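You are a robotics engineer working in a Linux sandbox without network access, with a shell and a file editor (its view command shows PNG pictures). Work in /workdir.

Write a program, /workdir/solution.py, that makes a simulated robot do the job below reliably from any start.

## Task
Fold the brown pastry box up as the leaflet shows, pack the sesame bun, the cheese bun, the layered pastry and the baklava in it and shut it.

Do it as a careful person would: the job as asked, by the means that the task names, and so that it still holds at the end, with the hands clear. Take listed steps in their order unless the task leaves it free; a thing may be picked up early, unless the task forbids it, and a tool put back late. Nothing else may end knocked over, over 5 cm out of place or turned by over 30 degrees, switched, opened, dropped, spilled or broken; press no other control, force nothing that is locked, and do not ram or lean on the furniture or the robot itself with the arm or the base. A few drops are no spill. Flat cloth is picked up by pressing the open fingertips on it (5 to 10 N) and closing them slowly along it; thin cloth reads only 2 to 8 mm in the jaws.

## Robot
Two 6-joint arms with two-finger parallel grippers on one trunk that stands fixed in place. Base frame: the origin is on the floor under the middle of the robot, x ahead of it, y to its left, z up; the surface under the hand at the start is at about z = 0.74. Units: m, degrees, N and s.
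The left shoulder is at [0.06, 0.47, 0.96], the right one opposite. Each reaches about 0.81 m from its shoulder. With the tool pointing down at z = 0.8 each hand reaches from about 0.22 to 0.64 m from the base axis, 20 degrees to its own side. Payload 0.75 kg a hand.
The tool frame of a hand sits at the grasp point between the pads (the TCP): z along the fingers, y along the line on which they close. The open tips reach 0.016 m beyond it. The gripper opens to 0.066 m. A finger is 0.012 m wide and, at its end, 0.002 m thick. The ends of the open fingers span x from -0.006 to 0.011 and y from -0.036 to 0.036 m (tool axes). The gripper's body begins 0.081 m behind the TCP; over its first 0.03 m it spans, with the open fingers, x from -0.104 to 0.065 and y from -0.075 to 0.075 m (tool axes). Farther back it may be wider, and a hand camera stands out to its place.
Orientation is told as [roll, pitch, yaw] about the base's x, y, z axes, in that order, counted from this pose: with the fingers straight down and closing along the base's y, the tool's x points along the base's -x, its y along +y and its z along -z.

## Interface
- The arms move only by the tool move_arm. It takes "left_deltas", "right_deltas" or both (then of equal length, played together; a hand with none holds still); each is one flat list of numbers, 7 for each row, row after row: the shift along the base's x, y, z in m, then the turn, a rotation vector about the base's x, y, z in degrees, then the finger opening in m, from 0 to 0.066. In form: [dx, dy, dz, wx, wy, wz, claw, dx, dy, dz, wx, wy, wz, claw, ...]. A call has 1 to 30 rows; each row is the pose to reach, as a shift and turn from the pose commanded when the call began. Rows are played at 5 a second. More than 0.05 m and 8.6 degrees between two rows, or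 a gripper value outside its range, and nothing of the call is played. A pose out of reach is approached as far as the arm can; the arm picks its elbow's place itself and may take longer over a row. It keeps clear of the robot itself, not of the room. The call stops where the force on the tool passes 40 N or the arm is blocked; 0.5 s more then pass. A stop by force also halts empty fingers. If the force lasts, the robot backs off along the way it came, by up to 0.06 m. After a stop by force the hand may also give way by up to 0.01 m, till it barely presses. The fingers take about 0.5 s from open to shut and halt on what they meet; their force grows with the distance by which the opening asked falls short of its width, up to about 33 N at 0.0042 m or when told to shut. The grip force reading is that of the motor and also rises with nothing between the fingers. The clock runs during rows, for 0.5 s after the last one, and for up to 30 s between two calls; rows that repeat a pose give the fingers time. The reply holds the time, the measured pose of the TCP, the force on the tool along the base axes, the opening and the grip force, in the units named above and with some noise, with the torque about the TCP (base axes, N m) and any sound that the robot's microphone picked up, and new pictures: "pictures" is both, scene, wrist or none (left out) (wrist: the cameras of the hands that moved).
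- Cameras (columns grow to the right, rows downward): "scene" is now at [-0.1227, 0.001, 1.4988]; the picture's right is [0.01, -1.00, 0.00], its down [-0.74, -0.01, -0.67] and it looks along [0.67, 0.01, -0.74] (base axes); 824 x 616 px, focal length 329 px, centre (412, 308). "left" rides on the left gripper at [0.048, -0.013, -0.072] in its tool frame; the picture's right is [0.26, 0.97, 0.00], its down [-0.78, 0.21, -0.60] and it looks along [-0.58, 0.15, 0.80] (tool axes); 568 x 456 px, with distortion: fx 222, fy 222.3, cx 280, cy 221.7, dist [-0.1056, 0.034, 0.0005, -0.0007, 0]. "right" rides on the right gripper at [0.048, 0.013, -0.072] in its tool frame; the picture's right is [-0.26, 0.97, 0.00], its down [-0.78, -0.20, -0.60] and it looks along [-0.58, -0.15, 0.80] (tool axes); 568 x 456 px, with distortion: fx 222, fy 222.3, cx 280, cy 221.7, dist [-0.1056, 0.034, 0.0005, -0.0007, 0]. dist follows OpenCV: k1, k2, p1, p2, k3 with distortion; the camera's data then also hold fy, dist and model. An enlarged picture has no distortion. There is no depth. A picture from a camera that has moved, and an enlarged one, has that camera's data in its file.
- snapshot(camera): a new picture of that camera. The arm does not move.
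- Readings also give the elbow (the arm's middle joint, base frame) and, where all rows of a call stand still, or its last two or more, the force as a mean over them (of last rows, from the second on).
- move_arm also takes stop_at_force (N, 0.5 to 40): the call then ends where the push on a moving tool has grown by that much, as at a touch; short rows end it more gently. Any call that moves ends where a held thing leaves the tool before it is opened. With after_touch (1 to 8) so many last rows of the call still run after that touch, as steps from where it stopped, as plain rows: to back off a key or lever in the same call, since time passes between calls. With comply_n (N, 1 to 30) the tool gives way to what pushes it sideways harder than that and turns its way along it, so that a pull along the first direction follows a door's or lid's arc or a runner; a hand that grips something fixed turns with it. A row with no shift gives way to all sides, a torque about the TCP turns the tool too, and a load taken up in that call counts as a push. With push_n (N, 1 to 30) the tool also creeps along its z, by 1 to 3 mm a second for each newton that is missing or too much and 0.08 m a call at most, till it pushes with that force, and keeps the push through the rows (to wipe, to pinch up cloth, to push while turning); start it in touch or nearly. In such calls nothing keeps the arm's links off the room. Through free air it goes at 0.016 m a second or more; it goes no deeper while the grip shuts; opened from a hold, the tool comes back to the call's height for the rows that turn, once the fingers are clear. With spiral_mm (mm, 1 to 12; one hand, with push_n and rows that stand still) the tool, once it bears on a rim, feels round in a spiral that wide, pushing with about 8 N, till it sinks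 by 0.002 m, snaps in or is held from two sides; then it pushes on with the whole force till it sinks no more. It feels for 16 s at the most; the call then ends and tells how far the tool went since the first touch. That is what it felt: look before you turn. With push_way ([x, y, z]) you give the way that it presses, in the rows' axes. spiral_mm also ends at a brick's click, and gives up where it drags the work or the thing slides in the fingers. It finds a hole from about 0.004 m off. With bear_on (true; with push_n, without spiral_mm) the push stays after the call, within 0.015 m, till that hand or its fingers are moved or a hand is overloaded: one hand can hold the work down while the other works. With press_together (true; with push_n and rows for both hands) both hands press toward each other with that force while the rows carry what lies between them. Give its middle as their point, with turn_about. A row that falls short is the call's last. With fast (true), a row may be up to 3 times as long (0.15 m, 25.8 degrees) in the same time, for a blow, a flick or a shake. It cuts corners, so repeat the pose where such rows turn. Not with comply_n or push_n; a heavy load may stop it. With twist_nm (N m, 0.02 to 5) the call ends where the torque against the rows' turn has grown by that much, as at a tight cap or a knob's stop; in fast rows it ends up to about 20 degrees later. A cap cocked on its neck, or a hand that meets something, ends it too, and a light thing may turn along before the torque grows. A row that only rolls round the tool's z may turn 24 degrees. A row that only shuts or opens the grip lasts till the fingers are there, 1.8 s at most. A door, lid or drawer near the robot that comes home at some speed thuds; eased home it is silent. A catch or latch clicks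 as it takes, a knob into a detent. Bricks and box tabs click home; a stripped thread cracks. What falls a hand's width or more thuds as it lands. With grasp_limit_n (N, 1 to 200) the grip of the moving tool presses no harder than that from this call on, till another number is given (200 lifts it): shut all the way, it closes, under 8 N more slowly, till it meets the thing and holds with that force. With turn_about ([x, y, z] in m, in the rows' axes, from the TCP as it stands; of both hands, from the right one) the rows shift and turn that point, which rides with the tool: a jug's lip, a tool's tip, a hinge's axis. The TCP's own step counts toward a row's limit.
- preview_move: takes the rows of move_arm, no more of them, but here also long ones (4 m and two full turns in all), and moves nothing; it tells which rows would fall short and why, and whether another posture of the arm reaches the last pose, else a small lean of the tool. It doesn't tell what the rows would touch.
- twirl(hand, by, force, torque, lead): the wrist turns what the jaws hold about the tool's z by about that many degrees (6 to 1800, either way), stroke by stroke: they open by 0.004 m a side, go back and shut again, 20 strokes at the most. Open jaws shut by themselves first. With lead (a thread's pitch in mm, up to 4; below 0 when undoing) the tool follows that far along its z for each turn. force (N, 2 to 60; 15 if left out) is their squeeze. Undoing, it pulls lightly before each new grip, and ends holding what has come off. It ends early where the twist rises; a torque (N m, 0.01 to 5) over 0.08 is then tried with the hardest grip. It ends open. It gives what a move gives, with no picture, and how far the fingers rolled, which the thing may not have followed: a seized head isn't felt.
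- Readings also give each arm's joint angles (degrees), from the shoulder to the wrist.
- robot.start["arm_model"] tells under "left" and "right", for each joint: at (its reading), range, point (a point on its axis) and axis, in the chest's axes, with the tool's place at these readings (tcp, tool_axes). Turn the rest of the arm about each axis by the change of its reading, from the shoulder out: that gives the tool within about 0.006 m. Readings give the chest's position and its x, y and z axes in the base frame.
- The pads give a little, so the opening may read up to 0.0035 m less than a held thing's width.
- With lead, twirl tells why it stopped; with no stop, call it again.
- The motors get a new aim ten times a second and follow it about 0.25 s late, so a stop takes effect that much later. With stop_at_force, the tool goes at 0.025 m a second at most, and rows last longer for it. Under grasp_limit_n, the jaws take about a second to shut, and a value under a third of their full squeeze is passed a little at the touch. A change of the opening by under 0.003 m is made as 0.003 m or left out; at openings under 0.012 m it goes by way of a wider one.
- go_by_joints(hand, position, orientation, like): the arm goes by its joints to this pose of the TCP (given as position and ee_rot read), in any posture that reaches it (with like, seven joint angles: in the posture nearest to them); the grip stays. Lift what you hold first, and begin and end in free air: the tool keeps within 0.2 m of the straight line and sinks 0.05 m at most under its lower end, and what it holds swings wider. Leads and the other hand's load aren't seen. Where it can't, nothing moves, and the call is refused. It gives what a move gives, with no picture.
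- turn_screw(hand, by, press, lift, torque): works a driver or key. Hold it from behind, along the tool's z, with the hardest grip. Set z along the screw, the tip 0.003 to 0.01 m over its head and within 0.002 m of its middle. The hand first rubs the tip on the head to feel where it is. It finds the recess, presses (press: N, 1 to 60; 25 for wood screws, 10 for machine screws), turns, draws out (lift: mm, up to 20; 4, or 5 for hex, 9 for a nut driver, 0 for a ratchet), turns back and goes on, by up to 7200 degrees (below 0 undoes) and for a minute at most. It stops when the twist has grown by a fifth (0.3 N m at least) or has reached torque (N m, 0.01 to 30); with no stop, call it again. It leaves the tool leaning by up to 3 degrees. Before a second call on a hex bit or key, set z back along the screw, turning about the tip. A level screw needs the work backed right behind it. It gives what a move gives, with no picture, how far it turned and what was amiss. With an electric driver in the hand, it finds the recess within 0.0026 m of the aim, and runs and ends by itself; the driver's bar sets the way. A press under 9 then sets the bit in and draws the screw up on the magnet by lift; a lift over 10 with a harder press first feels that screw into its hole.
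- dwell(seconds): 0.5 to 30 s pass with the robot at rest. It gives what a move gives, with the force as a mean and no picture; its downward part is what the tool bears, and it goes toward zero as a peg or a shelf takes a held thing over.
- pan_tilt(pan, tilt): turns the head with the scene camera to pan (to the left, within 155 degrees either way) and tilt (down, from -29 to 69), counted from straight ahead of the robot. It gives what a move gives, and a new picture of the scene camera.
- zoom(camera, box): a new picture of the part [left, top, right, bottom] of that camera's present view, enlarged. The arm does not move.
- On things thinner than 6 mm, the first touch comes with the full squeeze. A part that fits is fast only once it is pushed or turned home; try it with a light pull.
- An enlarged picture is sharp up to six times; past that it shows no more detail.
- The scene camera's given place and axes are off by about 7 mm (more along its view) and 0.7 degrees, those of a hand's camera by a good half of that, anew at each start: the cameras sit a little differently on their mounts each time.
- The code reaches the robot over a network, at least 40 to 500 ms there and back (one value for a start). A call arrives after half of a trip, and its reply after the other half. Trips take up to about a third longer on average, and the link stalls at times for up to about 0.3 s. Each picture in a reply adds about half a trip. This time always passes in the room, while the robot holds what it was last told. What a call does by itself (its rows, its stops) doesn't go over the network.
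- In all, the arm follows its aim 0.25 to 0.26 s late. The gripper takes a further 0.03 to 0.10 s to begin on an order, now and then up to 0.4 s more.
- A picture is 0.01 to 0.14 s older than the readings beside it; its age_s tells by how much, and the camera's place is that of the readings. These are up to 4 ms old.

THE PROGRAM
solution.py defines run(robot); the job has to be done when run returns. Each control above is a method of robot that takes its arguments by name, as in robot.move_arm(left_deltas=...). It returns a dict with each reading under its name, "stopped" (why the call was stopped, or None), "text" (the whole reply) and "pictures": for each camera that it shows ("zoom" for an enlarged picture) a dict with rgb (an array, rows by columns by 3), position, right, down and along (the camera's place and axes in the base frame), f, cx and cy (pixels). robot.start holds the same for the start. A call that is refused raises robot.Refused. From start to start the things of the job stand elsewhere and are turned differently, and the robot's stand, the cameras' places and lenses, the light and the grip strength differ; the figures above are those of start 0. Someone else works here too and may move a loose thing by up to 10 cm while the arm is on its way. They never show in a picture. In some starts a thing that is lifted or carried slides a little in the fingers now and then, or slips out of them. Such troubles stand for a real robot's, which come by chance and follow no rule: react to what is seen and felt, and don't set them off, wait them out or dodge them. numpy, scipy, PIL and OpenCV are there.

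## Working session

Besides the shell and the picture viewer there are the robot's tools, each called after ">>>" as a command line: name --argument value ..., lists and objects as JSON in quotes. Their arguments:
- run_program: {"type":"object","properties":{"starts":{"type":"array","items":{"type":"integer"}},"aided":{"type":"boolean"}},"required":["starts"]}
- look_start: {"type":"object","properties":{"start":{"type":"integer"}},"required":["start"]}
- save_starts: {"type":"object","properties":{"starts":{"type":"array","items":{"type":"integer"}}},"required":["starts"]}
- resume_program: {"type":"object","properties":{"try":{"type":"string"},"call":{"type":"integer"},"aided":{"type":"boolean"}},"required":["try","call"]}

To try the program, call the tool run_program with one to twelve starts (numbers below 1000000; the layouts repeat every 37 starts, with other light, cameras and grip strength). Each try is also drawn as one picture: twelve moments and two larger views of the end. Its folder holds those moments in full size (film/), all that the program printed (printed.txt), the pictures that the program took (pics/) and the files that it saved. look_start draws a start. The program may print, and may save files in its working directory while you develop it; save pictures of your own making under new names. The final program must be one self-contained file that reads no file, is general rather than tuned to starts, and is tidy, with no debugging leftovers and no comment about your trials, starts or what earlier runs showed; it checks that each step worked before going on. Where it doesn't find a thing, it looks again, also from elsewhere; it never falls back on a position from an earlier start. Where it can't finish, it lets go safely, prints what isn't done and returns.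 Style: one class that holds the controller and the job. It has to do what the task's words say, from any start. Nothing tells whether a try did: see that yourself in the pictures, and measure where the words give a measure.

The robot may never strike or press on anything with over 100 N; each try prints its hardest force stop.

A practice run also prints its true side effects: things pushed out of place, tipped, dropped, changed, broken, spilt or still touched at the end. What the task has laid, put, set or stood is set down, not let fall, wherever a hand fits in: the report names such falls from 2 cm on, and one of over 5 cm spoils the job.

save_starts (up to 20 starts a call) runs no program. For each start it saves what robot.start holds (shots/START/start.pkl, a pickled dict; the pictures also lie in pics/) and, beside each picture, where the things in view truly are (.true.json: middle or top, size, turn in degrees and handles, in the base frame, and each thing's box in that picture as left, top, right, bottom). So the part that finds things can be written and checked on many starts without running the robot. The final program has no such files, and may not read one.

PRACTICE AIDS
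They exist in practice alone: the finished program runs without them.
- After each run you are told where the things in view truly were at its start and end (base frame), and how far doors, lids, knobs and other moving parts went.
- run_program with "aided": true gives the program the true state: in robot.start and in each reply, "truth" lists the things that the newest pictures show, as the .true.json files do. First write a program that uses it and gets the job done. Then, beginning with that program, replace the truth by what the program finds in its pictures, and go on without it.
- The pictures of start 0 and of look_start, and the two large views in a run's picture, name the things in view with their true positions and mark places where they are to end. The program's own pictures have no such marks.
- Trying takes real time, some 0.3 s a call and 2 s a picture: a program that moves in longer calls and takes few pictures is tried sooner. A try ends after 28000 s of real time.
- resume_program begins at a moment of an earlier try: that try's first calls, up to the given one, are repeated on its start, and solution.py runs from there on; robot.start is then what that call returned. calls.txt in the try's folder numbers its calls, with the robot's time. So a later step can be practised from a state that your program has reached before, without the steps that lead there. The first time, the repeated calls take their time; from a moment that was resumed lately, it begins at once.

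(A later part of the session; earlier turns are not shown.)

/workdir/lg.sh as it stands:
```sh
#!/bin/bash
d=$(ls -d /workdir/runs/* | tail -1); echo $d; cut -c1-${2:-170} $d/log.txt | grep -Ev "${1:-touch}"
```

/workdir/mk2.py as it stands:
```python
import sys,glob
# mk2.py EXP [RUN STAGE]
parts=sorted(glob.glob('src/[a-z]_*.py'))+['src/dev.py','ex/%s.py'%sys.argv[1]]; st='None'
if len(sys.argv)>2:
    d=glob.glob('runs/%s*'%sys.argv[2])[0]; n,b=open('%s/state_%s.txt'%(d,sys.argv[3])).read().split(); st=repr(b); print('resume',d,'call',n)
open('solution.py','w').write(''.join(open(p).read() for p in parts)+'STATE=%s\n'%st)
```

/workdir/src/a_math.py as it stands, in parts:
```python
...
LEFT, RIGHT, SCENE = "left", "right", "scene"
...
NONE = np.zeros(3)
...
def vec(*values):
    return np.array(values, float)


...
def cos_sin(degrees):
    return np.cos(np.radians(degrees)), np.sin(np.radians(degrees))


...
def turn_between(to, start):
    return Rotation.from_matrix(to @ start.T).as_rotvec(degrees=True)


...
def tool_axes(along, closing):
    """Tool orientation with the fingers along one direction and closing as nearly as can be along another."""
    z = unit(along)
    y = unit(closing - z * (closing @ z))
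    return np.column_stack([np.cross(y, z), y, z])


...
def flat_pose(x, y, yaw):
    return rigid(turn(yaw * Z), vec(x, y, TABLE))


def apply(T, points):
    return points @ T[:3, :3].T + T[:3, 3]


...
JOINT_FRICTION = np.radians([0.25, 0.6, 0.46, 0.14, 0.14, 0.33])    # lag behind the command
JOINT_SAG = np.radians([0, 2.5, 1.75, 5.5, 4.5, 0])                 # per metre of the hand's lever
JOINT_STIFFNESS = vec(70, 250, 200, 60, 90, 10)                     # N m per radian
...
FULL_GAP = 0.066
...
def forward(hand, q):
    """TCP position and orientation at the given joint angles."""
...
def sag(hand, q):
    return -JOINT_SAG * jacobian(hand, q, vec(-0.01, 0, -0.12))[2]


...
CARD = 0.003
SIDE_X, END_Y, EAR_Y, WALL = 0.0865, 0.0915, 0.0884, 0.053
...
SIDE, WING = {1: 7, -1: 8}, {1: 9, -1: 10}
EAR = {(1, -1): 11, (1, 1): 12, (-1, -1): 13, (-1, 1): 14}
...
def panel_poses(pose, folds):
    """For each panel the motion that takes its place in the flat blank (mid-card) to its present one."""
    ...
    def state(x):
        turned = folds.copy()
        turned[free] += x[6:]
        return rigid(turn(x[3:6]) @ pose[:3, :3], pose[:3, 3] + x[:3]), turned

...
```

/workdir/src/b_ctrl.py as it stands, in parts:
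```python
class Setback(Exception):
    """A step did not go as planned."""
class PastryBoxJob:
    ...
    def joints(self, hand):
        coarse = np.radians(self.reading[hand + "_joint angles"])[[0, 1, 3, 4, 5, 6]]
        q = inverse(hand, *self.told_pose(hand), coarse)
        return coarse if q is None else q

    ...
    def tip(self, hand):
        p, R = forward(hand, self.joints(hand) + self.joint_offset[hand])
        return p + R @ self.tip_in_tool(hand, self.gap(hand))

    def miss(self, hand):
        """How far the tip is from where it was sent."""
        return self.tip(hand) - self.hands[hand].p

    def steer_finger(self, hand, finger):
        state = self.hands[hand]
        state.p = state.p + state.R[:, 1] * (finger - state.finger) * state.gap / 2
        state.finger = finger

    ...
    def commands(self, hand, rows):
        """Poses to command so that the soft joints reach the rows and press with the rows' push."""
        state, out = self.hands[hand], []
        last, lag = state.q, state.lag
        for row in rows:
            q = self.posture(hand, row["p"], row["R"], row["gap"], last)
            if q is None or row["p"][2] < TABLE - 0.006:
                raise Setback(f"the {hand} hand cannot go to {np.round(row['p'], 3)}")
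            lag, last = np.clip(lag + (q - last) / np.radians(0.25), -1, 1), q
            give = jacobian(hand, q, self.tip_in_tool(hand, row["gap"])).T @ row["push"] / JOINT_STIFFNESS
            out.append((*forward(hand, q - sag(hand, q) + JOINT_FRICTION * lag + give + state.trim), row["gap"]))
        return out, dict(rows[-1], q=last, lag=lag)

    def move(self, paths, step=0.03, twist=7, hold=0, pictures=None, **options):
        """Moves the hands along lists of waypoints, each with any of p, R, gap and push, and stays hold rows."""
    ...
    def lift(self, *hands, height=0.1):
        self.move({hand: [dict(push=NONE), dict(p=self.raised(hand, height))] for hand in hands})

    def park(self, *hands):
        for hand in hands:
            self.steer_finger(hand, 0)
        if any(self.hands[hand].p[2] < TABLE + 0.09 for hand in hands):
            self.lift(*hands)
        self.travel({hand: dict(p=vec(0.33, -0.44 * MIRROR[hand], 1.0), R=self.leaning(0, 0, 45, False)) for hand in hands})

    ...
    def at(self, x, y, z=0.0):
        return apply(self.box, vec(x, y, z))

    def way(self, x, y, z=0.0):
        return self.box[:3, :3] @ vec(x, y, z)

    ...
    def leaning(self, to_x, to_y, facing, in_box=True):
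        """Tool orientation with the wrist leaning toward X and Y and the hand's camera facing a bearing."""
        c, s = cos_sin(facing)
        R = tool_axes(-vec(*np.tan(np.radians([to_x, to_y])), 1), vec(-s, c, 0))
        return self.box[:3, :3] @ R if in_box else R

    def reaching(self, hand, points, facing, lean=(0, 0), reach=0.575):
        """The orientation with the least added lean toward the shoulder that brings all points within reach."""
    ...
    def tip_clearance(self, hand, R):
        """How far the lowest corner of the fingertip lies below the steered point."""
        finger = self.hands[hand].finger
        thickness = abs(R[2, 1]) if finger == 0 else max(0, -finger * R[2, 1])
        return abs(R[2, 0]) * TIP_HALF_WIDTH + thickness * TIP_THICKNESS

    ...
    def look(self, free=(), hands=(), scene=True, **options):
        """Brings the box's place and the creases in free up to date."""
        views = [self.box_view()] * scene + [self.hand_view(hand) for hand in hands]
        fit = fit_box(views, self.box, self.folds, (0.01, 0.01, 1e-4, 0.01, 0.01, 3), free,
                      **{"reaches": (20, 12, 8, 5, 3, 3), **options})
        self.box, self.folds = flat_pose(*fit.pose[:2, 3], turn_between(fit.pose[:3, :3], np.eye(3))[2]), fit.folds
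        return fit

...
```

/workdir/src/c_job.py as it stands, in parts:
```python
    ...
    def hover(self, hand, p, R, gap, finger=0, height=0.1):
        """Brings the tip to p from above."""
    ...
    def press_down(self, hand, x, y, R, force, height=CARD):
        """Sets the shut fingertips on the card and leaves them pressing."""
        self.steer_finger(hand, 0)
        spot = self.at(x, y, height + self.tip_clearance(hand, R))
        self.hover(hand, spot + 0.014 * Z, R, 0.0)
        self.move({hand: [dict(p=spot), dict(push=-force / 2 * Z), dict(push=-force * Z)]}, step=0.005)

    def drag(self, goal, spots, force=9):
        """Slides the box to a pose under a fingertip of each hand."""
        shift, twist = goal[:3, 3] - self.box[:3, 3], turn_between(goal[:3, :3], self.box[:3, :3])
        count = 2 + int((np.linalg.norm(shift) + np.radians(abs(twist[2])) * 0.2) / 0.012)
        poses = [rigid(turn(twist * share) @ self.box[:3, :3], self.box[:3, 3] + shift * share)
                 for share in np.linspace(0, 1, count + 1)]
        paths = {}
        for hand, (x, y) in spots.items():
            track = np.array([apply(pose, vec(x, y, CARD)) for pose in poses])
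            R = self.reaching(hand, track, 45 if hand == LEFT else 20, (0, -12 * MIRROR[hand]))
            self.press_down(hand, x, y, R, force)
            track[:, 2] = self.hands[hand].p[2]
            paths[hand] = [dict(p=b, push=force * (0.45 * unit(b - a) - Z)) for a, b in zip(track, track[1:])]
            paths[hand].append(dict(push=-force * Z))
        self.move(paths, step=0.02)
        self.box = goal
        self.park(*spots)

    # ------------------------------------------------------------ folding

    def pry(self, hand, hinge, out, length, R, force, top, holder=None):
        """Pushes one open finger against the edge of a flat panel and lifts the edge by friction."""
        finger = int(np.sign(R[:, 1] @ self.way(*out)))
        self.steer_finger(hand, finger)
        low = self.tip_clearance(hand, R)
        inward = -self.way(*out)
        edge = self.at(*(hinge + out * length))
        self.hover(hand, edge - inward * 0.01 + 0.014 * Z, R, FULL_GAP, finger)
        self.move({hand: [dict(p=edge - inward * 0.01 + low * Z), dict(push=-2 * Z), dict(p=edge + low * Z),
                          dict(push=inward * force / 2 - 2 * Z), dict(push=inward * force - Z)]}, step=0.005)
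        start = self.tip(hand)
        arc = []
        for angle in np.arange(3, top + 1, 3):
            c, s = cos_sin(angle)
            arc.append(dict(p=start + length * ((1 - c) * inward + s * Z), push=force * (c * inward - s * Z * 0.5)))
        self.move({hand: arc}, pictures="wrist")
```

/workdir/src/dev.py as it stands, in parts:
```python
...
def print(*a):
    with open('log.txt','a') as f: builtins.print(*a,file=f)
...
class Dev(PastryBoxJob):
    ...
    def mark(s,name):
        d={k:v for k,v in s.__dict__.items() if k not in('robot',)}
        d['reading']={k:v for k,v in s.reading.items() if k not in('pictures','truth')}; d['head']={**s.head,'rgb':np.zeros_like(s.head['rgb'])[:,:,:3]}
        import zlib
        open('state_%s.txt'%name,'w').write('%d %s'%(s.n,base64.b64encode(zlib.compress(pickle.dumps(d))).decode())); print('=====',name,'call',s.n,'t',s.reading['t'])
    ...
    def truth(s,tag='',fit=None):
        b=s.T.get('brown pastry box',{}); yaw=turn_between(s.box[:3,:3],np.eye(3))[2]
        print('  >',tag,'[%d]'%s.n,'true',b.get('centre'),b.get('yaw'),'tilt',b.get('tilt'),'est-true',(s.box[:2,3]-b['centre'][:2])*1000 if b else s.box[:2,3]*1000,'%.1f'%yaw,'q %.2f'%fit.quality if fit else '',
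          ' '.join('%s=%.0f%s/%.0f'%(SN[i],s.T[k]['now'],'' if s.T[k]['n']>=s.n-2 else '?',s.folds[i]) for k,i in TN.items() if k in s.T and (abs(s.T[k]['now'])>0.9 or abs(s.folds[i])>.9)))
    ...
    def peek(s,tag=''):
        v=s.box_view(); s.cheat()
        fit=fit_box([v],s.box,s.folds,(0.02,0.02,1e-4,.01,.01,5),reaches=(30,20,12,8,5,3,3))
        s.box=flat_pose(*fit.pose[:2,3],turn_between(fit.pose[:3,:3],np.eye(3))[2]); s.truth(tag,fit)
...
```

```bash
cd /workdir; cat > t7.py <<'E'
import sys; sys.path.insert(0,'src')
from a_math import *
import glob
np.set_printoptions(precision=2,suppress=True,linewidth=200)
for f in sorted(glob.glob('runs/*/joints.txt'))[-int(sys.argv[1]):]:
  D=np.loadtxt(f); print(f,len(D))
  for m,h in ((-1,LEFT),(1,RIGHT)):
    d=D[D[:,0]==m]; q,lag,r=d[:,1:7],d[:,7:13],d[:,13:19]; e=np.degrees(r-q)
    S=np.array([np.degrees(sag(h,x)) for x in q])
    for j in range(6):
        A=np.c_[lag[:,j],np.ones(len(d)),S[:,j]]; x=np.linalg.solve(A.T@A+1e-3*np.eye(3),A.T@e[:,j]); print(' ',h,j+1,'rms %.2f'%e[:,j].std(),'mean %.2f'%e[:,j].mean(),'lag,const,sag',x,'res %.2f'%(e[:,j]-A@x).std())
E
python3 t7.py 1
python3 - <<'E'
s=open('/workdir/src/c_job.py').read()
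s=s.replace("force, top, holder=None):","force, top, down=5, pace=8):")
s=s.replace("""dict(push=-2 * Z), dict(p=edge + low * Z),
                          dict(push=inward * force / 2 - 2 * Z), dict(push=inward * force - Z)]}, step=0.005)
        start = self.tip(hand)
        arc = []
        for angle in np.arange(3, top + 1, 3):""","""dict(push=-down * Z), dict(p=edge + low * Z),
                          dict(push=inward * force / 2 - down * Z), dict(push=inward * force - down * Z)]}, step=0.005)
        start = self.tip(hand)
        arc = [dict(p=start, push=force * inward)]
        for angle in np.arange(pace, top + 1, pace):""")
open('/workdir/src/c_job.py','w').write(s)
E
cat > ex/c3.py <<'E'
def experiment(b):
    b.press_down(RIGHT,-0.03,-0.065,b.reaching(RIGHT,[b.at(-0.03,-0.065)],0,(-15,-30)),30)
    e=1
    for lean,N,down,pace in ((10,8,5,8),(10,8,9,8),(10,13,9,8)):
        b.pry(LEFT,vec(e*SIDE_X,-0.04,0),e*X,0.0535,b.leaning(e*lean,0,90),N,32,down,pace); b.truth('lifted')
        b.move({LEFT:[dict(push=NONE),dict(p=b.at(e*0.155,-0.04,0.04))]}); b.lift(LEFT); b.peek('released')
        if b.folds[7]>3: break
E
python3 mk2.py c3 021 station
```

```text
runs/021_start7/joints.txt 27
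  left 1 rms 0.15 mean 0.09 lag,const,sag [0.   0.09 0.  ] res 0.15
  left 2 rms 0.34 mean -0.20 lag,const,sag [-0.16 -0.65  0.41] res 0.31
  left 3 rms 0.41 mean 0.51 lag,const,sag [-0.04 -0.59  2.22] res 0.40
  left 4 rms 0.14 mean -0.16 lag,const,sag [-0.05 -0.11 -0.8 ] res 0.13
  left 5 rms 0.31 mean -0.50 lag,const,sag [-0.   -0.47  2.43] res 0.28
  left 6 rms 0.25 mean -0.20 lag,const,sag [-0.07 -0.21  0.  ] res 0.24
  right 1 rms 0.12 mean 0.14 lag,const,sag [0.04 0.14 0.  ] res 0.11
  right 2 rms 0.26 mean -0.07 lag,const,sag [-0.3  -1.19  0.89] res 0.10
  right 3 rms 0.18 mean 0.19 lag,const,sag [-0.05  0.53 -0.58] res 0.18
  right 4 rms 0.18 mean 0.00 lag,const,sag [0.05 0.03 0.95] res 0.17
  right 5 rms 0.19 mean -0.27 lag,const,sag [-0.07 -0.25 -0.3 ] res 0.18
  right 6 rms 0.24 mean -0.15 lag,const,sag [-0.14 -0.15  0.  ] res 0.20
resume runs/021_start7 call 27
```

>>> resume_program --try "runs/021_start7" --call 27 --aided true

```text
start 7: the program ran to its end; ended at 95 s after 3 calls; force stops 0; side effects: pastry box is still touched; picture: runs/022_start7/film.png
truly, at the start (base frame, m): brown pastry box middle [0.502, 0.209, 0.741], turned 5.0 degrees; sesame bun middle [0.556, -0.139, 0.759], turned 137.0 degrees; brown pastry box inside top [0.502, 0.211, 0.743], turned 5.0 degrees; cheese bun middle [0.425, -0.159, 0.759], turned 137.0 degrees; layered pastry middle [0.496, -0.083, 0.757], turned 137.0 degrees; baklava middle [0.484, -0.215, 0.756], turned 137.0 degrees; brown pastry box left front ear middle [0.401, 0.082, 0.741], turned to -0.0 degrees (shut 90.0, open 0.0); brown pastry box left side middle [0.39, 0.199, 0.741], turned to 0.0 degrees (shut 90.0, open 0.0); brown pastry box front wall middle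 [0.514, 0.092, 0.741], turned to -0.0 degrees (shut 90.0, open 0.0); brown pastry box wall top middle [0.517, 0.062, 0.741], turned to -0.0 degrees (shut 90.0, open 0.0); brown pastry box inner wall middle [0.519, 0.033, 0.741], turned to -0.0 degrees (shut 90.0, open 0.0); brown pastry box left back ear middle [0.379, 0.316, 0.741], turned to 0.0 degrees (shut 90.0, open 0.0); pastry pan middle [0.49, -0.149, 0.744], turned 137.0 degrees; brown pastry box back wall middle [0.491, 0.327, 0.741], turned to -0.0 degrees (shut 90.0, open 0.0); brown pastry box right front ear middle [0.626, 0.103, 0.741], turned to -0.0 degrees (shut 90.0, open 0.0); brown pastry box right side middle [0.615, 0.22, 0.741], turned to 0.0 degrees (shut 90.0, open 0.0)
truly, at the end (base frame, m): brown pastry box middle [0.418, 0.193, 0.741], turned 1.0 degrees; sesame bun middle [0.556, -0.139, 0.759], turned 137.0 degrees; brown pastry box inside top [0.418, 0.195, 0.743], turned 1.0 degrees; cheese bun middle [0.425, -0.159, 0.759], turned 137.0 degrees; layered pastry middle [0.496, -0.083, 0.757], turned 137.0 degrees; baklava middle [0.484, -0.215, 0.756], turned 137.0 degrees; brown pastry box front wall middle [0.42, 0.075, 0.742], turned to 0.0 degrees (shut 90.0, open 0.0); brown pastry box wall top middle [0.421, 0.045, 0.742], turned to -0.0 degrees (shut 90.0, open 0.0); brown pastry box left front ear middle [0.307, 0.073, 0.742], turned to 0.0 degrees (shut 90.0, open 0.0); brown pastry box left side middle [0.304, 0.19, 0.742], turned to 0.0 degrees (shut 90.0, open 0.0); brown pastry box inner wall middle [0.422, 0.015, 0.742], turned to 0.0 degrees (shut 90.0, open 0.0); brown pastry box right front ear middle [0.533, 0.078, 0.742], turned to 0.0 degrees (shut 90.0, open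 0.0); brown pastry box right side middle [0.531, 0.196, 0.742], turned to 0.0 degrees (shut 90.0, open 0.0); brown pastry box back wall middle [0.415, 0.311, 0.741], turned to 0.0 degrees (shut 90.0, open 0.0); brown pastry box left back ear middle [0.302, 0.308, 0.742], turned to 0.0 degrees (shut 90.0, open 0.0); brown pastry box right back ear middle [0.528, 0.313, 0.742], turned to 0.0 degrees (shut 90.0, open 0.0)
truly, parts that move: brown pastry box left front ear turns from 90 (shut) to 0 (open) degrees: -0 at the start, -0 to -0 on the way, 0 at the end; brown pastry box left side turns from 90 (shut) to 0 (open) degrees: 0 at the start, 0 to 0 on the way, 0 at the end; brown pastry box front wall turns from 90 (shut) to 0 (open) degrees: -0 at the start, -0 to -0 on the way, 0 at the end; brown pastry box wall top turns from 90 (shut) to 0 (open) degrees: -0 at the start, -0 to -0 on the way, -0 at the end; brown pastry box inner wall turns from 90 (shut) to 0 (open) degrees: -0 at the start, -0 to -0 on the way, 0 at the end; brown pastry box left back ear turns from 90 (shut) to 0 (open) degrees: 0 at the start, 0 to 0 on the way, 0 at the end; brown pastry box back wall turns from 90 (shut) to 0 (open) degrees: -0 at the start, -0 to -0 on the way, 0 at the end; brown pastry box right front ear turns from 90 (shut) to 0 (open) degrees: -0 at the start, -0 to -0 on the way, 0 at the end
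```

```bash
cd /workdir; ./lg.sh '^shot' 190
```

```text
/workdir/runs/022_start7
[29] hover:713 r B [-31.1 -63.4  21.7] err [-1.1  1.6  2.5] F [ 0.5 -0.3  1.9] g 0.0 q [62 60 53  2 33 52]
[30] press_down:721 r B [-31.3 -64.2   5.8] err [-1.3  0.8  0.5] F [-1.6 -2.7 31.3] g 0.0 q [62 62 52  3 32 51]
Traceback (most recent call last):
  File "solution.py", line 823, in run
    try: experiment(b)
         ~~~~~~~~~~^^^
  File "solution.py", line 829, in experiment
    b.pry(LEFT,vec(e*SIDE_X,-0.04,0),e*X,0.0535,b.leaning(e*lean,0,90),N,32,down,pace); b.truth('lifted')
    ~~~~~^^^^^^^^^^^^^^^^^^^^^^^^^^^^^^^^^^^^^^^^^^^^^^^^^^^^^^^^^^^^^^^^^^^^^^^^^^^^^
  File "solution.py", line 750, in pry
    self.hover(hand, edge - inward * 0.01 + 0.014 * Z, R, FULL_GAP, finger)
    ~~~~~~~~~~^^^^^^^^^^^^^^^^^^^^^^^^^^^^^^^^^^^^^^^^^^^^^^^^^^^^^^^^^^^^^
  File "solution.py", line 712, in hover
    self.travel({hand: dict(p=vec(p[0], p[1], max(p[2], TABLE + height)), R=R, gap=gap)})
    ~~~~~~~~~~~^^^^^^^^^^^^^^^^^^^^^^^^^^^^^^^^^^^^^^^^^^^^^^^^^^^^^^^^^^^^^^^^^^^^^^^^^^
  File "solution.py", line 527, in travel
    raise Setback(f"the {hand} hand cannot reach {np.round(goal['p'], 3)}")
<run_path>.Setback: the left hand cannot reach [0.6 0.2 0.8]
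```

```bash
cd /workdir; cat > t7.py <<'E'
import sys; sys.path.insert(0,'src')
from a_math import *
import glob
np.set_printoptions(precision=2,suppress=True,linewidth=200)
rows=[];ys=[];G=[]
for f in sorted(glob.glob('runs/*/joints.txt'))[-int(sys.argv[1]):]:
  D=np.loadtxt(f,ndmin=2)
  for m,h in ((-1,LEFT),(1,RIGHT)):
    d=D[D[:,0]==m]
    if len(d)<6: continue
    q,lag,r=d[:,1:7],d[:,7:13],d[:,13:19]
    e=np.array([forward(h,b)[0]-forward(h,a)[0] for a,b in zip(q,r)])*1000; w=np.array([turn_between(forward(h,b)[1],forward(h,a)[1]) for a,b in zip(q,r)])
    print(f,h,len(d),'mean',e.mean(0),'sd',e.std(0),'rot',w.mean(0),w.std(0)); print(np.c_[e,lag[:,:3],np.degrees(q[:,1:3])])
E
python3 t7.py 2
```

```text
runs/021_start7/joints.txt left 15 mean [-0.49  0.17 -1.15] sd [0.7  1.25 1.73] rot [ 0.07 -0.23 -0.35] [0.2  0.25 0.22]
[[ -0.42  -0.72  -1.6   -1.    -1.     1.   -15.47 115.15]
 [ -0.8   -1.52  -0.3    1.     1.    -1.    32.5   76.18]
 [ -0.31   0.8   -3.24   1.    -1.     1.    22.52  97.09]
 [  0.17   0.07  -0.26  -1.     1.    -1.    48.57  49.73]
 [ -0.39   0.27  -3.    -1.    -1.     1.    25.6   94.07]
 [ -0.18  -0.45   0.27   1.     1.    -1.    33.14  75.17]
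 [  0.47   0.62   0.91   1.     1.    -1.    44.52  57.11]
 [ -0.56   0.34  -0.84  -1.    -1.     1.   -15.77 115.8 ]
 [ -0.36  -0.01  -1.3   -1.     1.    -1.    23.88  98.76]
 [ -0.72   0.17  -0.21   1.    -1.    -1.   -15.33 115.21]
 [ -2.13  -1.56   1.04   1.     1.    -1.    57.28  35.83]
 [  0.49   4.12  -5.82  -1.    -1.     1.    54.25  41.71]
 [ -0.14   0.45  -1.98   1.    -1.     1.    10.33 118.56]
 [ -1.9    0.19  -0.26  -1.     0.57  -1.    10.33 118.56]
 [ -0.52  -0.13  -0.61  -1.    -1.    -1.   -15.33 115.21]]
runs/021_start7/joints.txt right 12 mean [-0.67  0.76 -0.75] sd [1.09 0.8  2.39] rot [-0.02 -0.23  0.23] [0.23 0.19 0.2 ]
[[ -0.12   1.28   1.3   -1.    -1.     1.   -15.38 115.06]
 [ -2.53   1.87   0.11   1.     1.    -1.    48.72  50.75]
 [ -0.19  -0.24  -3.29  -1.    -0.24  -1.    48.31  48.33]
 [ -1.42   1.38   0.83   1.     1.     1.    50.11  51.  ]
 [  0.55   0.16  -3.2   -1.    -1.     1.    47.28  59.15]
 [  0.66  -0.43  -0.05  -1.     1.    -1.    50.49  48.38]
 [ -2.18  -0.32  -6.84   1.    -0.74   1.    49.97  51.07]
 [  0.61   0.74  -1.14  -1.    -1.     1.   -15.1  115.58]
 [ -2.13   2.11   0.83   1.     1.    -1.    55.53  46.41]
 [ -0.39   0.94   0.66  -1.    -1.     1.   -15.1  115.58]
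 [ -0.85   0.74   1.66   1.     1.    -1.    55.55  49.34]
 [ -0.09   0.94   0.16  -1.    -1.     1.   -15.1  115.58]]
```

```bash
cd /workdir; python3 - <<'E'
s=open('src/a_math.py').read()
s=s.replace("JOINT_SAG = np.radians([0, 2.5, 1.75, 5.5, 4.5, 0])  ","FRICTION_PER_SAG = vec(0, 0.18, 0, 0, 0, 0)                         # further lag under load\nJOINT_SAG = np.radians([0, 2.95, 1.75, 5.5, 4.5, 0]) ")
open('src/a_math.py','w').write(s)
s=open('src/b_ctrl.py').read()
s=s.replace("""            out.append((*forward(hand, q - sag(hand, q) + JOINT_FRICTION * lag + give + state.trim), row["gap"]))""","""            droop = sag(hand, q)
            lead = (JOINT_FRICTION + FRICTION_PER_SAG * np.abs(droop)) * lag
            out.append((*forward(hand, q - droop + lead + give + state.trim), row["gap"]))""")
open('src/b_ctrl.py','w').write(s)
s=open('src/c_job.py').read()
s=s.replace("np.radians(abs(twist[2])) * 0.2) / 0.012)","np.radians(abs(twist[2])) * 0.2) / 0.022)").replace("self.move(paths, step=0.02)","self.move(paths, step=0.03)")
open('src/c_job.py','w').write(s)
E
cat > ex/c3.py <<'E'
def experiment(b):
    b.drag(flat_pose(0.385,0.19,0),{RIGHT:(0,-0.18),LEFT:(0,0.2)}); b.look(); b.mark('station')
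    b.press_down(RIGHT,-0.03,-0.065,b.reaching(RIGHT,[b.at(-0.03,-0.065)],0,(-15,-30)),30)
    e=1
    for lean,N,down,pace in ((8,8,5,8),(8,8,9,8),(8,13,9,8)):
        b.pry(LEFT,vec(e*SIDE_X,-0.02,0),e*X,0.0535,b.leaning(e*lean,0,90),N,32,down,pace); b.truth('lifted')
        b.move({LEFT:[dict(push=NONE),dict(p=b.at(e*0.155,-0.02,0.04))]}); b.lift(LEFT); b.peek('released')
        if b.folds[7]>3: break
E
python3 mk2.py c3 021 station
```

```text
resume runs/021_start7 call 27
```

>>> resume_program --try "runs/021_start7" --call 27 --aided true

```text
start 7: the program ran to its end; ended at 147 s after 34 calls; force stops 0; side effects: pastry box is still touched; picture: runs/023_start7/film.png
truly, at the start (base frame, m): brown pastry box middle [0.502, 0.209, 0.741], turned 5.0 degrees; sesame bun middle [0.556, -0.139, 0.759], turned 137.0 degrees; brown pastry box inside top [0.502, 0.211, 0.743], turned 5.0 degrees; cheese bun middle [0.425, -0.159, 0.759], turned 137.0 degrees; layered pastry middle [0.496, -0.083, 0.757], turned 137.0 degrees; baklava middle [0.484, -0.215, 0.756], turned 137.0 degrees; brown pastry box left front ear middle [0.401, 0.082, 0.741], turned to -0.0 degrees (shut 90.0, open 0.0); brown pastry box left side middle [0.39, 0.199, 0.741], turned to 0.0 degrees (shut 90.0, open 0.0); brown pastry box front wall middle [0.514, 0.092, 0.741], turned to -0.0 degrees (shut 90.0, open 0.0); brown pastry box wall top middle [0.517, 0.062, 0.741], turned to -0.0 degrees (shut 90.0, open 0.0); brown pastry box inner wall middle [0.519, 0.033, 0.741], turned to -0.0 degrees (shut 90.0, open 0.0); brown pastry box left back ear middle [0.379, 0.316, 0.741], turned to 0.0 degrees (shut 90.0, open 0.0); pastry pan middle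 [0.49, -0.149, 0.744], turned 137.0 degrees; brown pastry box back wall middle [0.491, 0.327, 0.741], turned to -0.0 degrees (shut 90.0, open 0.0); brown pastry box right front ear middle [0.626, 0.103, 0.741], turned to -0.0 degrees (shut 90.0, open 0.0); brown pastry box right side middle [0.615, 0.22, 0.741], turned to 0.0 degrees (shut 90.0, open 0.0)
truly, at the end (base frame, m): brown pastry box middle [0.387, 0.194, 0.741], turned 3.0 degrees; sesame bun middle [0.556, -0.139, 0.759], turned 137.0 degrees; brown pastry box inside top [0.387, 0.195, 0.743], turned 3.0 degrees; cheese bun middle [0.425, -0.159, 0.759], turned 137.0 degrees; layered pastry middle [0.496, -0.083, 0.757], turned 137.0 degrees; baklava middle [0.484, -0.215, 0.756], turned 137.0 degrees; brown pastry box front wall middle [0.393, 0.076, 0.742], turned to 0.0 degrees (shut 90.0, open 0.0); brown pastry box wall top middle [0.395, 0.046, 0.742], turned to -0.0 degrees (shut 90.0, open 0.0); brown pastry box left front ear middle [0.28, 0.07, 0.742], turned to 0.0 degrees (shut 90.0, open 0.0); brown pastry box left side middle [0.274, 0.188, 0.742], turned to 0.0 degrees (shut 90.0, open 0.0); brown pastry box inner wall middle [0.397, 0.016, 0.742], turned to 0.0 degrees (shut 90.0, open 0.0); brown pastry box right side middle [0.5, 0.2, 0.743], turned to 3.7 degrees (shut 90.0, open 0.0); brown pastry box right front ear middle [0.506, 0.083, 0.743], turned to 0.0 degrees (shut 90.0, open 0.0); brown pastry box right back ear middle [0.493, 0.317, 0.743], turned to 0.0 degrees (shut 90.0, open 0.0); brown pastry box back wall middle [0.38, 0.312, 0.742], turned to 0.0 degrees (shut 90.0, open 0.0); brown pastry box left back ear middle [0.267, 0.305, 0.742], turned to 0.0 degrees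 (shut 90.0, open 0.0)
truly, parts that move: brown pastry box left front ear turns from 90 (shut) to 0 (open) degrees: -0 at the start, -0 to -0 on the way, 0 at the end; brown pastry box left side turns from 90 (shut) to 0 (open) degrees: 0 at the start, 0 to 0 on the way, 0 at the end; brown pastry box front wall turns from 90 (shut) to 0 (open) degrees: -0 at the start, -0 to -0 on the way, 0 at the end; brown pastry box wall top turns from 90 (shut) to 0 (open) degrees: -0 at the start, -0 to -0 on the way, -0 at the end; brown pastry box inner wall turns from 90 (shut) to 0 (open) degrees: -0 at the start, -0 to -0 on the way, 0 at the end; brown pastry box left back ear turns from 90 (shut) to 0 (open) degrees: 0 at the start, 0 to 0 on the way, 0 at the end; brown pastry box back wall turns from 90 (shut) to 0 (open) degrees: -0 at the start, -0 to -0 on the way, 0 at the end; brown pastry box right front ear turns from 90 (shut) to 0 (open) degrees: -0 at the start, -0 to -0 on the way, 0 at the end
```

```bash
cd /workdir; ./lg.sh '^shot' 190
```

```text
/workdir/runs/023_start7
[29] hover:716 r B [  -1.8 -177.9   18.5] err [-1.8  2.1  0.7] F [1.3 1.2 1.7] g 0.0 q [52 59 51  5 59 26]
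[30] press_down:724 r B [  -1.8 -179.1    5.8] err [-1.8  0.9  2. ] F [-2.8 -2.8 15.9] g 0.0 q [52 60 52  6 58 26]
[32] hover:716 l B [ -1.4 200.9  15.6] err [-1.4  0.9 -2.5] F [-0.2  0.1  1.3] g 0.0 q [  6  25 118  16  38  38]
[33] press_down:724 l B [ -2.1 201.7   5.6] err [-2.1  1.7  1.5] F [-4.8  2.2 20.2] g 0.0 q [  6  27 118  16  37  38]
[34] drag:740 r B [ -35.  -181.9    5.7] err [ 2.9 -1.7  1.9] F [5.4 5.7 4. ] g 0.0 q [55 54 64  6 52 28]
[34] drag:740 l B [-31.5 200.4   5.7] err [2.1 0.6 1.7] F [ 3.4 -0.5  5. ] g 0.0 q [  7  23 126  19  32  35]
  > look:experiment [37] true [0.391, 0.191, 0.742] 1.0 tilt 0 est-true [ 3.5 -1.8] 0.2 q 0.99 
===== station call 37 t 107.0
[39] hover:716 r B [-31.9 -65.3  17.4] err [-1.9 -0.3 -1.8] F [-1.7 -4.8  2. ] g 0.0 q [64 57 60 -1 29 57]
[40] press_down:724 r B [-31.7 -64.4   5.6] err [-1.7  0.6  0.4] F [-1.  -1.5 29.6] g 0.0 q [64 59 59  0 28 55]
[42] hover:716 l B [148.9 -20.4  12.6] err [-1.1 -0.4 -1.4] F [ 0.4 -0.1  1.2] g 66.0 q [ 33  57  54   0  77 124]
[43] pry:754 l B [141.1 -18.    1.4] err [1.1 2.  1.2] F [14.4 -2.5  1.8] g 66.0 q [ 33  56  58   0  74 124]
[44] pry:761 l B [113.9 -30.5  23.1] err [-19.  -12.4  -6.7] F [ 7.2 -5.1 -2.2] g 66.0 q [ 36  52  62   1  76 124]
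  > lifted [44] true [0.39, 0.192, 0.741] 2.0 tilt 0 est-true [ 4.5 -2.8] 0.2  
[45] experiment:834 l B [155.6 -16.9  40.7] err [0.6 3.1 0.7] F [-6.4  4.2  0.9] g 66.0 q [ 33  55  51   0  81 124]
  > released [47] true [0.39, 0.192, 0.741] 2.0 tilt 0 est-true [ 2.8 -1.8] 1.0 q 0.98 
[49] hover:716 l B [151.1 -16.   13.1] err [ 1.1  4.  -0.9] F [0.4 0.7 1.3] g 66.0 q [ 33  56  56   0  76 124]
[50] pry:754 l B [141.4 -18.4   1.7] err [1.4 1.6 1.4] F [16.  -3.5  3.9] g 66.0 q [ 33  55  59   0  73 124]
[51] pry:761 l B [111.1 -36.1  22.9] err [-22.1 -17.8  -7.1] F [ 4.7 -5.1 -2.7] g 66.0 q [ 36  52  62   1  77 125]
  > lifted [51] true [0.389, 0.192, 0.741] 2.0 tilt 0 est-true [ 3.8 -1.8] 1.0  
[52] experiment:834 l B [154.9 -22.4  41.6] err [-0.1 -2.4  1.6] F [-6.4  4.6  1.3] g 66.0 q [ 33  55  52   0  81 124]
  > released [54] true [0.389, 0.192, 0.741] 2.0 tilt 0 est-true [ 3.2 -1.2] 1.4 q 0.98 
[56] hover:716 l B [149.6 -18.   11.7] err [-0.4  2.  -2.3] F [-0.4  0.8  0.2] g 66.0 q [ 33  56  56   0  76 124]
[57] pry:754 l B [140.6 -17.5   1.7] err [0.6 2.5 1.4] F [21.1 -2.5  3.3] g 66.0 q [ 33  55  60   0  73 124]
[58] pry:761 l B [ 99.3 -40.9  18.4] err [-33.2 -23.3 -11.7] F [ 5.  -4.3 -1.4] g 66.0 q [ 37  51  64   1  76 125]
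  > lifted [58] true [0.387, 0.194, 0.741] 3.0 tilt 0 est-true [ 5.2 -3.2] 1.4  S+=4/0
[59] experiment:834 l B [154.9 -20.   41.9] err [-0.1  0.   1.9] F [-6.5  3.9  0.6] g 66.0 q [ 32  54  53   0  81 125]
  > released [61] true [0.387, 0.194, 0.741] 3.0 tilt 0 est-true [ 3. -2.] 2.4 q 0.98 S+=4/4
```

```bash
cd /workdir
python3 - <<'E'
s=open('/workdir/src/c_job.py').read()
a=s.index("    # ------------------------------------------------------------ folding")
s=s[:a]+'''    # ------------------------------------------------------------ folding

    def pry(self, hand, hinge, out, length, R, force):
        """Pushes one open finger against the edge of a flat panel and lifts the edge by friction."""
        finger = int(np.sign(R[:, 1] @ self.way(*out)))
        self.steer_finger(hand, finger)
        inward = -self.way(*out)
        edge = self.at(*(hinge + out * length)) + self.tip_clearance(hand, R) * Z
        self.hover(hand, edge - inward * 0.01 + 0.014 * Z, R, FULL_GAP, finger, height=0.075)
        self.move({hand: [dict(p=edge - inward * 0.01), dict(push=-5 * Z), dict(p=edge),
                          dict(push=inward * force / 2 - 5 * Z), dict(push=inward * force - 4 * Z)]}, step=0.005)
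        start = self.tip(hand)
        arc = [dict(p=start, push=force * inward)]
        for angle in range(5, 41, 5):
            c, s = cos_sin(angle)
            ease = np.interp(angle, (20, 40), (force, 6))
            arc.append(dict(p=start + length * ((1 - c) * inward + s * Z), push=ease * inward))
        self.move({hand: arc}, hold=1)
        if self.miss(hand) @ inward < 0.009:
            return True
        self.move({hand: [dict(push=NONE), dict(p=edge - inward * 0.012 + 0.05 * Z)]})
        self.lift(hand, height=0.075)
        return False

    def sweep(self, hand, hinge, out, radius, angles, gaps=None, force=2.0, **options):
        """Leads a fingertip round a crease, behind the panel that it pushes over."""
        path = []
        for k, angle in enumerate(angles):
            c, s = cos_sin(angle)
            along, normal = c * out + s * Z, c * Z - s * out
            path.append(dict(p=self.at(*(hinge + along * radius + (Z - normal) * CARD / 2)), push=force * self.way(*normal)))
            if gaps is not None:
                path[-1]["gap"] = np.interp(angle, *gaps)
        self.move({hand: path}, **options)

    def raise_side(self, e, top=138):
        hinge, out = vec(e * SIDE_X, 0.01, 0), e * X
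        for force in ((14, 16, 18, 18) if e > 0 else (9, 12, 15, 15)):
            if self.pry(LEFT, hinge, out, 0.0535, self.leaning(e * 8, 0, 90), force):
                break
            self.look([SIDE[e]], hands=[LEFT], scene=False)
        else:
            raise Setback("the side could not be lifted")
        self.sweep(LEFT, hinge, out, 0.044, np.linspace(52, top, 11), ((50, 110), (FULL_GAP, 0.03)), hold=18, pictures="wrist")
        self.truth('held')
        self.sweep(LEFT, hinge, out, 0.046, (120, 105, 90, 75), force=0)
        self.lift(LEFT)
        self.folds[SIDE[e]] = 0.58 * top

    def on_panel(self, panel, folds, point, along, normal):
        """Tip and tool for jaws that straddle a panel at a point, all given in the flat blank."""
        T = panel_poses(self.box, folds)[panel]
        return dict(p=apply(T, point), R=T[:3, :3] @ tool_axes(along, normal))

    def fold_ear(self, e, f, top):
        ear, folds = EAR[e, f], self.folds.copy()
        point, along = vec(e * 0.118, f * 0.125, 0), -e * X
        normal = Z * -f          # the camera swings round the far side
        self.steer_finger(LEFT, 0)
        grip = self.on_panel(ear, folds, point, along, normal)
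        self.hover(LEFT, grip["p"] - grip["R"][:, 2] * 0.04, grip["R"], 0.035)
        self.move({LEFT: [grip, dict(gap=0.005)]}, step=0.015, hold=2, pictures="wrist")
        self.truth('fork')
        path = []
        for angle in np.linspace(folds[ear], top, 19)[1:]:
            folds[ear], folds[SIDE[e]] = angle, np.interp(angle, (0, 40), (self.folds[SIDE[e]], 86))
            path.append(self.on_panel(ear, folds, point, along, normal))
        self.move({LEFT: path}, twist=8.2, hold=16, pictures="wrist")
        self.truth('held')
        back = [way for way, angle in zip(path, np.linspace(0, top, 19)[1:]) if angle > 0.58 * top][::-1]
        self.move({LEFT: back + [dict(gap=0.02), {}, dict(p=back[-1]["p"] + 0.06 * Z)]}, twist=8.2)
        self.folds[ear] = 0.58 * top
'''
open('/workdir/src/c_job.py','w').write(s)
E
cat > ex/c4.py <<'E'
def experiment(b):
    b.press_down(RIGHT,-0.03,-0.065,b.reaching(RIGHT,[b.at(-0.03,-0.065)],0,(-15,-30)),30)
    b.raise_side(1,150); b.park(LEFT); b.peek('far')
    b.lift(RIGHT,height=0.03)
    b.press_down(RIGHT,0.03,-0.075,b.reaching(RIGHT,[b.at(0.03,-0.075)],0,(-5,-35)),30)
    b.raise_side(-1,138); b.park(LEFT); b.peek('near')
    b.lift(RIGHT); b.mark('ears')
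    b.press_down(RIGHT,0.0,-0.19,b.leaning(-5,-40,0),25); b.peek()
    for e,f,top in ((1,1,155),(-1,1,155),(1,-1,145),(-1,-1,145)):
        b.fold_ear(e,f,top); b.park(LEFT); b.peek('ear')
    b.park(RIGHT); b.peek(); b.mark('front')
E
python3 mk2.py c4 023 station; python3 - <<'E'
import sys; sys.path.insert(0,'/workdir/src')
from a_math import *
for e in (1,-1):
  for f in (1,-1):
    folds=np.zeros(15); folds[SIDE[e]]=85; o=[]
    for a in (0,75,150):
        folds[EAR[e,f]]=a; T=panel_poses(flat_pose(.39,.19,0),folds)[EAR[e,f]]; R=T[:3,:3]@tool_axes(-e*X,-f*Z); o.append(np.round(-R[:2,0],1))
    print(e,f,'camera faces',o)
E
```

```text
resume runs/023_start7 call 37
1 1 camera faces [array([-0., -1.]), array([ 1. , -0.3]), array([0.5, 0.9])]
1 -1 camera faces [array([-0.,  1.]), array([1. , 0.3]), array([ 0.5, -0.9])]
-1 1 camera faces [array([-0.,  1.]), array([1. , 0.3]), array([ 0.5, -0.9])]
-1 -1 camera faces [array([-0., -1.]), array([ 1. , -0.3]), array([0.5, 0.9])]
```

>>> resume_program --try "runs/023_start7" --call 37 --aided true

```text
start 7: the program ran to its end; ended at 123 s after 6 calls; force stops 1, the hardest at 40 N; side effects: none; picture: runs/024_start7/film.png
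truly, at the start (base frame, m): brown pastry box middle [0.502, 0.209, 0.741], turned 5.0 degrees; sesame bun middle [0.556, -0.139, 0.759], turned 137.0 degrees; brown pastry box inside top [0.502, 0.211, 0.743], turned 5.0 degrees; cheese bun middle [0.425, -0.159, 0.759], turned 137.0 degrees; layered pastry middle [0.496, -0.083, 0.757], turned 137.0 degrees; baklava middle [0.484, -0.215, 0.756], turned 137.0 degrees; brown pastry box left front ear middle [0.401, 0.082, 0.741], turned to -0.0 degrees (shut 90.0, open 0.0); brown pastry box left side middle [0.39, 0.199, 0.741], turned to 0.0 degrees (shut 90.0, open 0.0); brown pastry box front wall middle [0.514, 0.092, 0.741], turned to -0.0 degrees (shut 90.0, open 0.0); brown pastry box wall top middle [0.517, 0.062, 0.741], turned to -0.0 degrees (shut 90.0, open 0.0); brown pastry box inner wall middle [0.519, 0.033, 0.741], turned to -0.0 degrees (shut 90.0, open 0.0); brown pastry box left back ear middle [0.379, 0.316, 0.741], turned to 0.0 degrees (shut 90.0, open 0.0); pastry pan middle [0.49, -0.149, 0.744], turned 137.0 degrees; brown pastry box back wall middle [0.491, 0.327, 0.741], turned to -0.0 degrees (shut 90.0, open 0.0); brown pastry box right front ear middle [0.626, 0.103, 0.741], turned to -0.0 degrees (shut 90.0, open 0.0); brown pastry box right side middle [0.615, 0.22, 0.741], turned to 0.0 degrees (shut 90.0, open 0.0)
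truly, at the end (base frame, m): brown pastry box middle [0.39, 0.19, 0.742], turned 2.0 degrees; sesame bun middle [0.556, -0.139, 0.759], turned 137.0 degrees; brown pastry box inside top [0.39, 0.192, 0.743], turned 2.0 degrees; cheese bun middle [0.425, -0.159, 0.759], turned 137.0 degrees; layered pastry middle [0.496, -0.083, 0.757], turned 137.0 degrees; baklava middle [0.484, -0.215, 0.756], turned 137.0 degrees; brown pastry box right side middle [0.503, 0.194, 0.742], turned to 0.1 degrees (shut 90.0, open 0.0); brown pastry box front wall middle [0.393, 0.072, 0.742], turned to 0.0 degrees (shut 90.0, open 0.0); brown pastry box wall top middle [0.394, 0.042, 0.742], turned to -0.0 degrees (shut 90.0, open 0.0); brown pastry box left front ear middle [0.28, 0.07, 0.742], turned to 0.0 degrees (shut 90.0, open 0.0); brown pastry box left side middle [0.276, 0.187, 0.742], turned to 0.0 degrees (shut 90.0, open 0.0); brown pastry box right back ear middle [0.499, 0.311, 0.742], turned to 0.0 degrees (shut 90.0, open 0.0); brown pastry box inner wall middle [0.395, 0.013, 0.742], turned to 0.0 degrees (shut 90.0, open 0.0); brown pastry box right front ear middle [0.506, 0.076, 0.742], turned to 0.0 degrees (shut 90.0, open 0.0); brown pastry box back wall middle [0.386, 0.309, 0.741], turned to -0.0 degrees (shut 90.0, open 0.0); brown pastry box left back ear middle [0.273, 0.305, 0.742], turned to 0.0 degrees (shut 90.0, open 0.0)
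truly, parts that move: brown pastry box left front ear turns from 90 (shut) to 0 (open) degrees: -0 at the start, -0 to -0 on the way, 0 at the end; brown pastry box left side turns from 90 (shut) to 0 (open) degrees: 0 at the start, 0 to 0 on the way, 0 at the end; brown pastry box front wall turns from 90 (shut) to 0 (open) degrees: -0 at the start, -0 to -0 on the way, 0 at the end; brown pastry box wall top turns from 90 (shut) to 0 (open) degrees: -0 at the start, -0 to -0 on the way, -0 at the end; brown pastry box inner wall turns from 90 (shut) to 0 (open) degrees: -0 at the start, -0 to -0 on the way, 0 at the end; brown pastry box left back ear turns from 90 (shut) to 0 (open) degrees: 0 at the start, 0 to 0 on the way, 0 at the end; brown pastry box back wall turns from 90 (shut) to 0 (open) degrees: -0 at the start, -0 to -0 on the way, -0 at the end; brown pastry box right front ear turns from 90 (shut) to 0 (open) degrees: -0 at the start, -0 to -0 on the way, 0 at the end
```

```bash
cd /workdir; ./lg.sh '^shot|hover|press_down' 190
```

```text
/workdir/runs/024_start7
STOPPED stopped in row 8 (right hand): the force on the tool passed its limit at 40 N (the readings are from after the stop); the commanded pose is now the measured one []
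[43] pry:753 l B [139.1  11.6   2.3] err [0. 0. 0.] F [-4.1  2.2  0.6] g 66.0 q [ 31  52  65   0  71 121]
Traceback (most recent call last):
  File "solution.py", line 880, in run
    try: experiment(b)
         ~~~~~~~~~~^^^
  File "solution.py", line 884, in experiment
    b.raise_side(1,150); b.park(LEFT); b.peek('far')
    ~~~~~~~~~~~~^^^^^^^
  File "solution.py", line 782, in raise_side
    if self.pry(LEFT, hinge, out, 0.0535, self.leaning(e * 8, 0, 90), force):
       ~~~~~~~~^^^^^^^^^^^^^^^^^^^^^^^^^^^^^^^^^^^^^^^^^^^^^^^^^^^^^^^^^^^^^
  File "solution.py", line 753, in pry
    self.move({hand: [dict(p=edge - inward * 0.01), dict(push=-5 * Z), dict(p=edge),
    ~~~~~~~~~^^^^^^^^^^^^^^^^^^^^^^^^^^^^^^^^^^^^^^^^^^^^^^^^^^^^^^^^^^^^^^^^^^^^^^^
  File "solution.py", line 846, in move
    try: return super().move(paths,**kw)
                ~~~~~~~~~~~~^^^^^^^^^^^^
  File "solution.py", line 510, in move
    raise Setback(f"the arm was stopped: {reply['stopped']}")
<run_path>.Setback: the arm was stopped: stopped in row 8 (right hand): the force on the tool passed its limit at 40 N (the readings are from after the stop); the commanded pose is now the m
```

```bash
cd /workdir; sed -i 's/)),30)/)),22)/; s/0),25)/0),20)/' ex/c4.py; python3 mk2.py c4 023 station
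```

```text
resume runs/023_start7 call 37
```

>>> resume_program --try "runs/023_start7" --call 37 --aided true

```text
start 7: the program ran to its end; ended at 174 s after 35 calls; force stops 0; side effects: pastry box is still touched; picture: runs/025_start7/film.png
truly, at the start (base frame, m): brown pastry box middle [0.502, 0.209, 0.741], turned 5.0 degrees; sesame bun middle [0.556, -0.139, 0.759], turned 137.0 degrees; brown pastry box inside top [0.502, 0.211, 0.743], turned 5.0 degrees; cheese bun middle [0.425, -0.159, 0.759], turned 137.0 degrees; layered pastry middle [0.496, -0.083, 0.757], turned 137.0 degrees; baklava middle [0.484, -0.215, 0.756], turned 137.0 degrees; brown pastry box left front ear middle [0.401, 0.082, 0.741], turned to -0.0 degrees (shut 90.0, open 0.0); brown pastry box left side middle [0.39, 0.199, 0.741], turned to 0.0 degrees (shut 90.0, open 0.0); brown pastry box front wall middle [0.514, 0.092, 0.741], turned to -0.0 degrees (shut 90.0, open 0.0); brown pastry box wall top middle [0.517, 0.062, 0.741], turned to -0.0 degrees (shut 90.0, open 0.0); brown pastry box inner wall middle [0.519, 0.033, 0.741], turned to -0.0 degrees (shut 90.0, open 0.0); brown pastry box left back ear middle [0.379, 0.316, 0.741], turned to 0.0 degrees (shut 90.0, open 0.0); pastry pan middle [0.49, -0.149, 0.744], turned 137.0 degrees; brown pastry box back wall middle [0.491, 0.327, 0.741], turned to -0.0 degrees (shut 90.0, open 0.0); brown pastry box right front ear middle [0.626, 0.103, 0.741], turned to -0.0 degrees (shut 90.0, open 0.0); brown pastry box right side middle [0.615, 0.22, 0.741], turned to 0.0 degrees (shut 90.0, open 0.0)
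truly, at the end (base frame, m): brown pastry box middle [0.377, 0.198, 0.741], turned 7.0 degrees; sesame bun middle [0.556, -0.139, 0.759], turned 137.0 degrees; brown pastry box inside top [0.377, 0.2, 0.743], turned 7.0 degrees; cheese bun middle [0.425, -0.159, 0.759], turned 137.0 degrees; layered pastry middle [0.496, -0.083, 0.757], turned 137.0 degrees; brown pastry box left side middle [0.265, 0.185, 0.742], turned to 0.0 degrees (shut 90.0, open 0.0); brown pastry box front wall middle [0.391, 0.081, 0.742], turned to 0.0 degrees (shut 90.0, open 0.0); brown pastry box right front ear middle [0.484, 0.093, 0.767], turned to -1.4 degrees (shut 90.0, open 0.0); brown pastry box wall top middle [0.395, 0.051, 0.742], turned to -0.0 degrees (shut 90.0, open 0.0); brown pastry box inner wall middle [0.399, 0.022, 0.742], turned to 0.0 degrees (shut 90.0, open 0.0); brown pastry box right side middle [0.469, 0.209, 0.767], turned to 76.7 degrees (shut 90.0, open 0.0); brown pastry box left back ear middle [0.251, 0.301, 0.742], turned to 0.0 degrees (shut 90.0, open 0.0); brown pastry box left front ear middle [0.279, 0.068, 0.742], turned to 0.0 degrees (shut 90.0, open 0.0); brown pastry box back wall middle [0.363, 0.316, 0.741], turned to 0.0 degrees (shut 90.0, open 0.0); brown pastry box right back ear middle [0.456, 0.326, 0.767], turned to -1.4 degrees (shut 90.0, open 0.0); brown pastry box left lid wing middle [0.247, 0.419, 0.742], turned to 0.1 degrees (shut 90.0, open 0.0)
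truly, parts that move: brown pastry box left front ear turns from 90 (shut) to 0 (open) degrees: -0 at the start, -0 to -0 on the way, 0 at the end; brown pastry box left side turns from 90 (shut) to 0 (open) degrees: 0 at the start, 0 to 0 on the way, 0 at the end; brown pastry box front wall turns from 90 (shut) to 0 (open) degrees: -0 at the start, -0 to 0.1 on the way, 0 at the end; brown pastry box wall top turns from 90 (shut) to 0 (open) degrees: -0 at the start, -0 to -0 on the way, -0 at the end; brown pastry box inner wall turns from 90 (shut) to 0 (open) degrees: -0 at the start, -0 to -0 on the way, 0 at the end; brown pastry box left back ear turns from 90 (shut) to 0 (open) degrees: 0 at the start, 0 to 0 on the way, 0 at the end; brown pastry box back wall turns from 90 (shut) to 0 (open) degrees: -0 at the start, -0 to -0 on the way, 0 at the end; brown pastry box right front ear turns from 90 (shut) to 0 (open) degrees: -0 at the start, -1.5 to -0 on the way, -1.4 at the end
```

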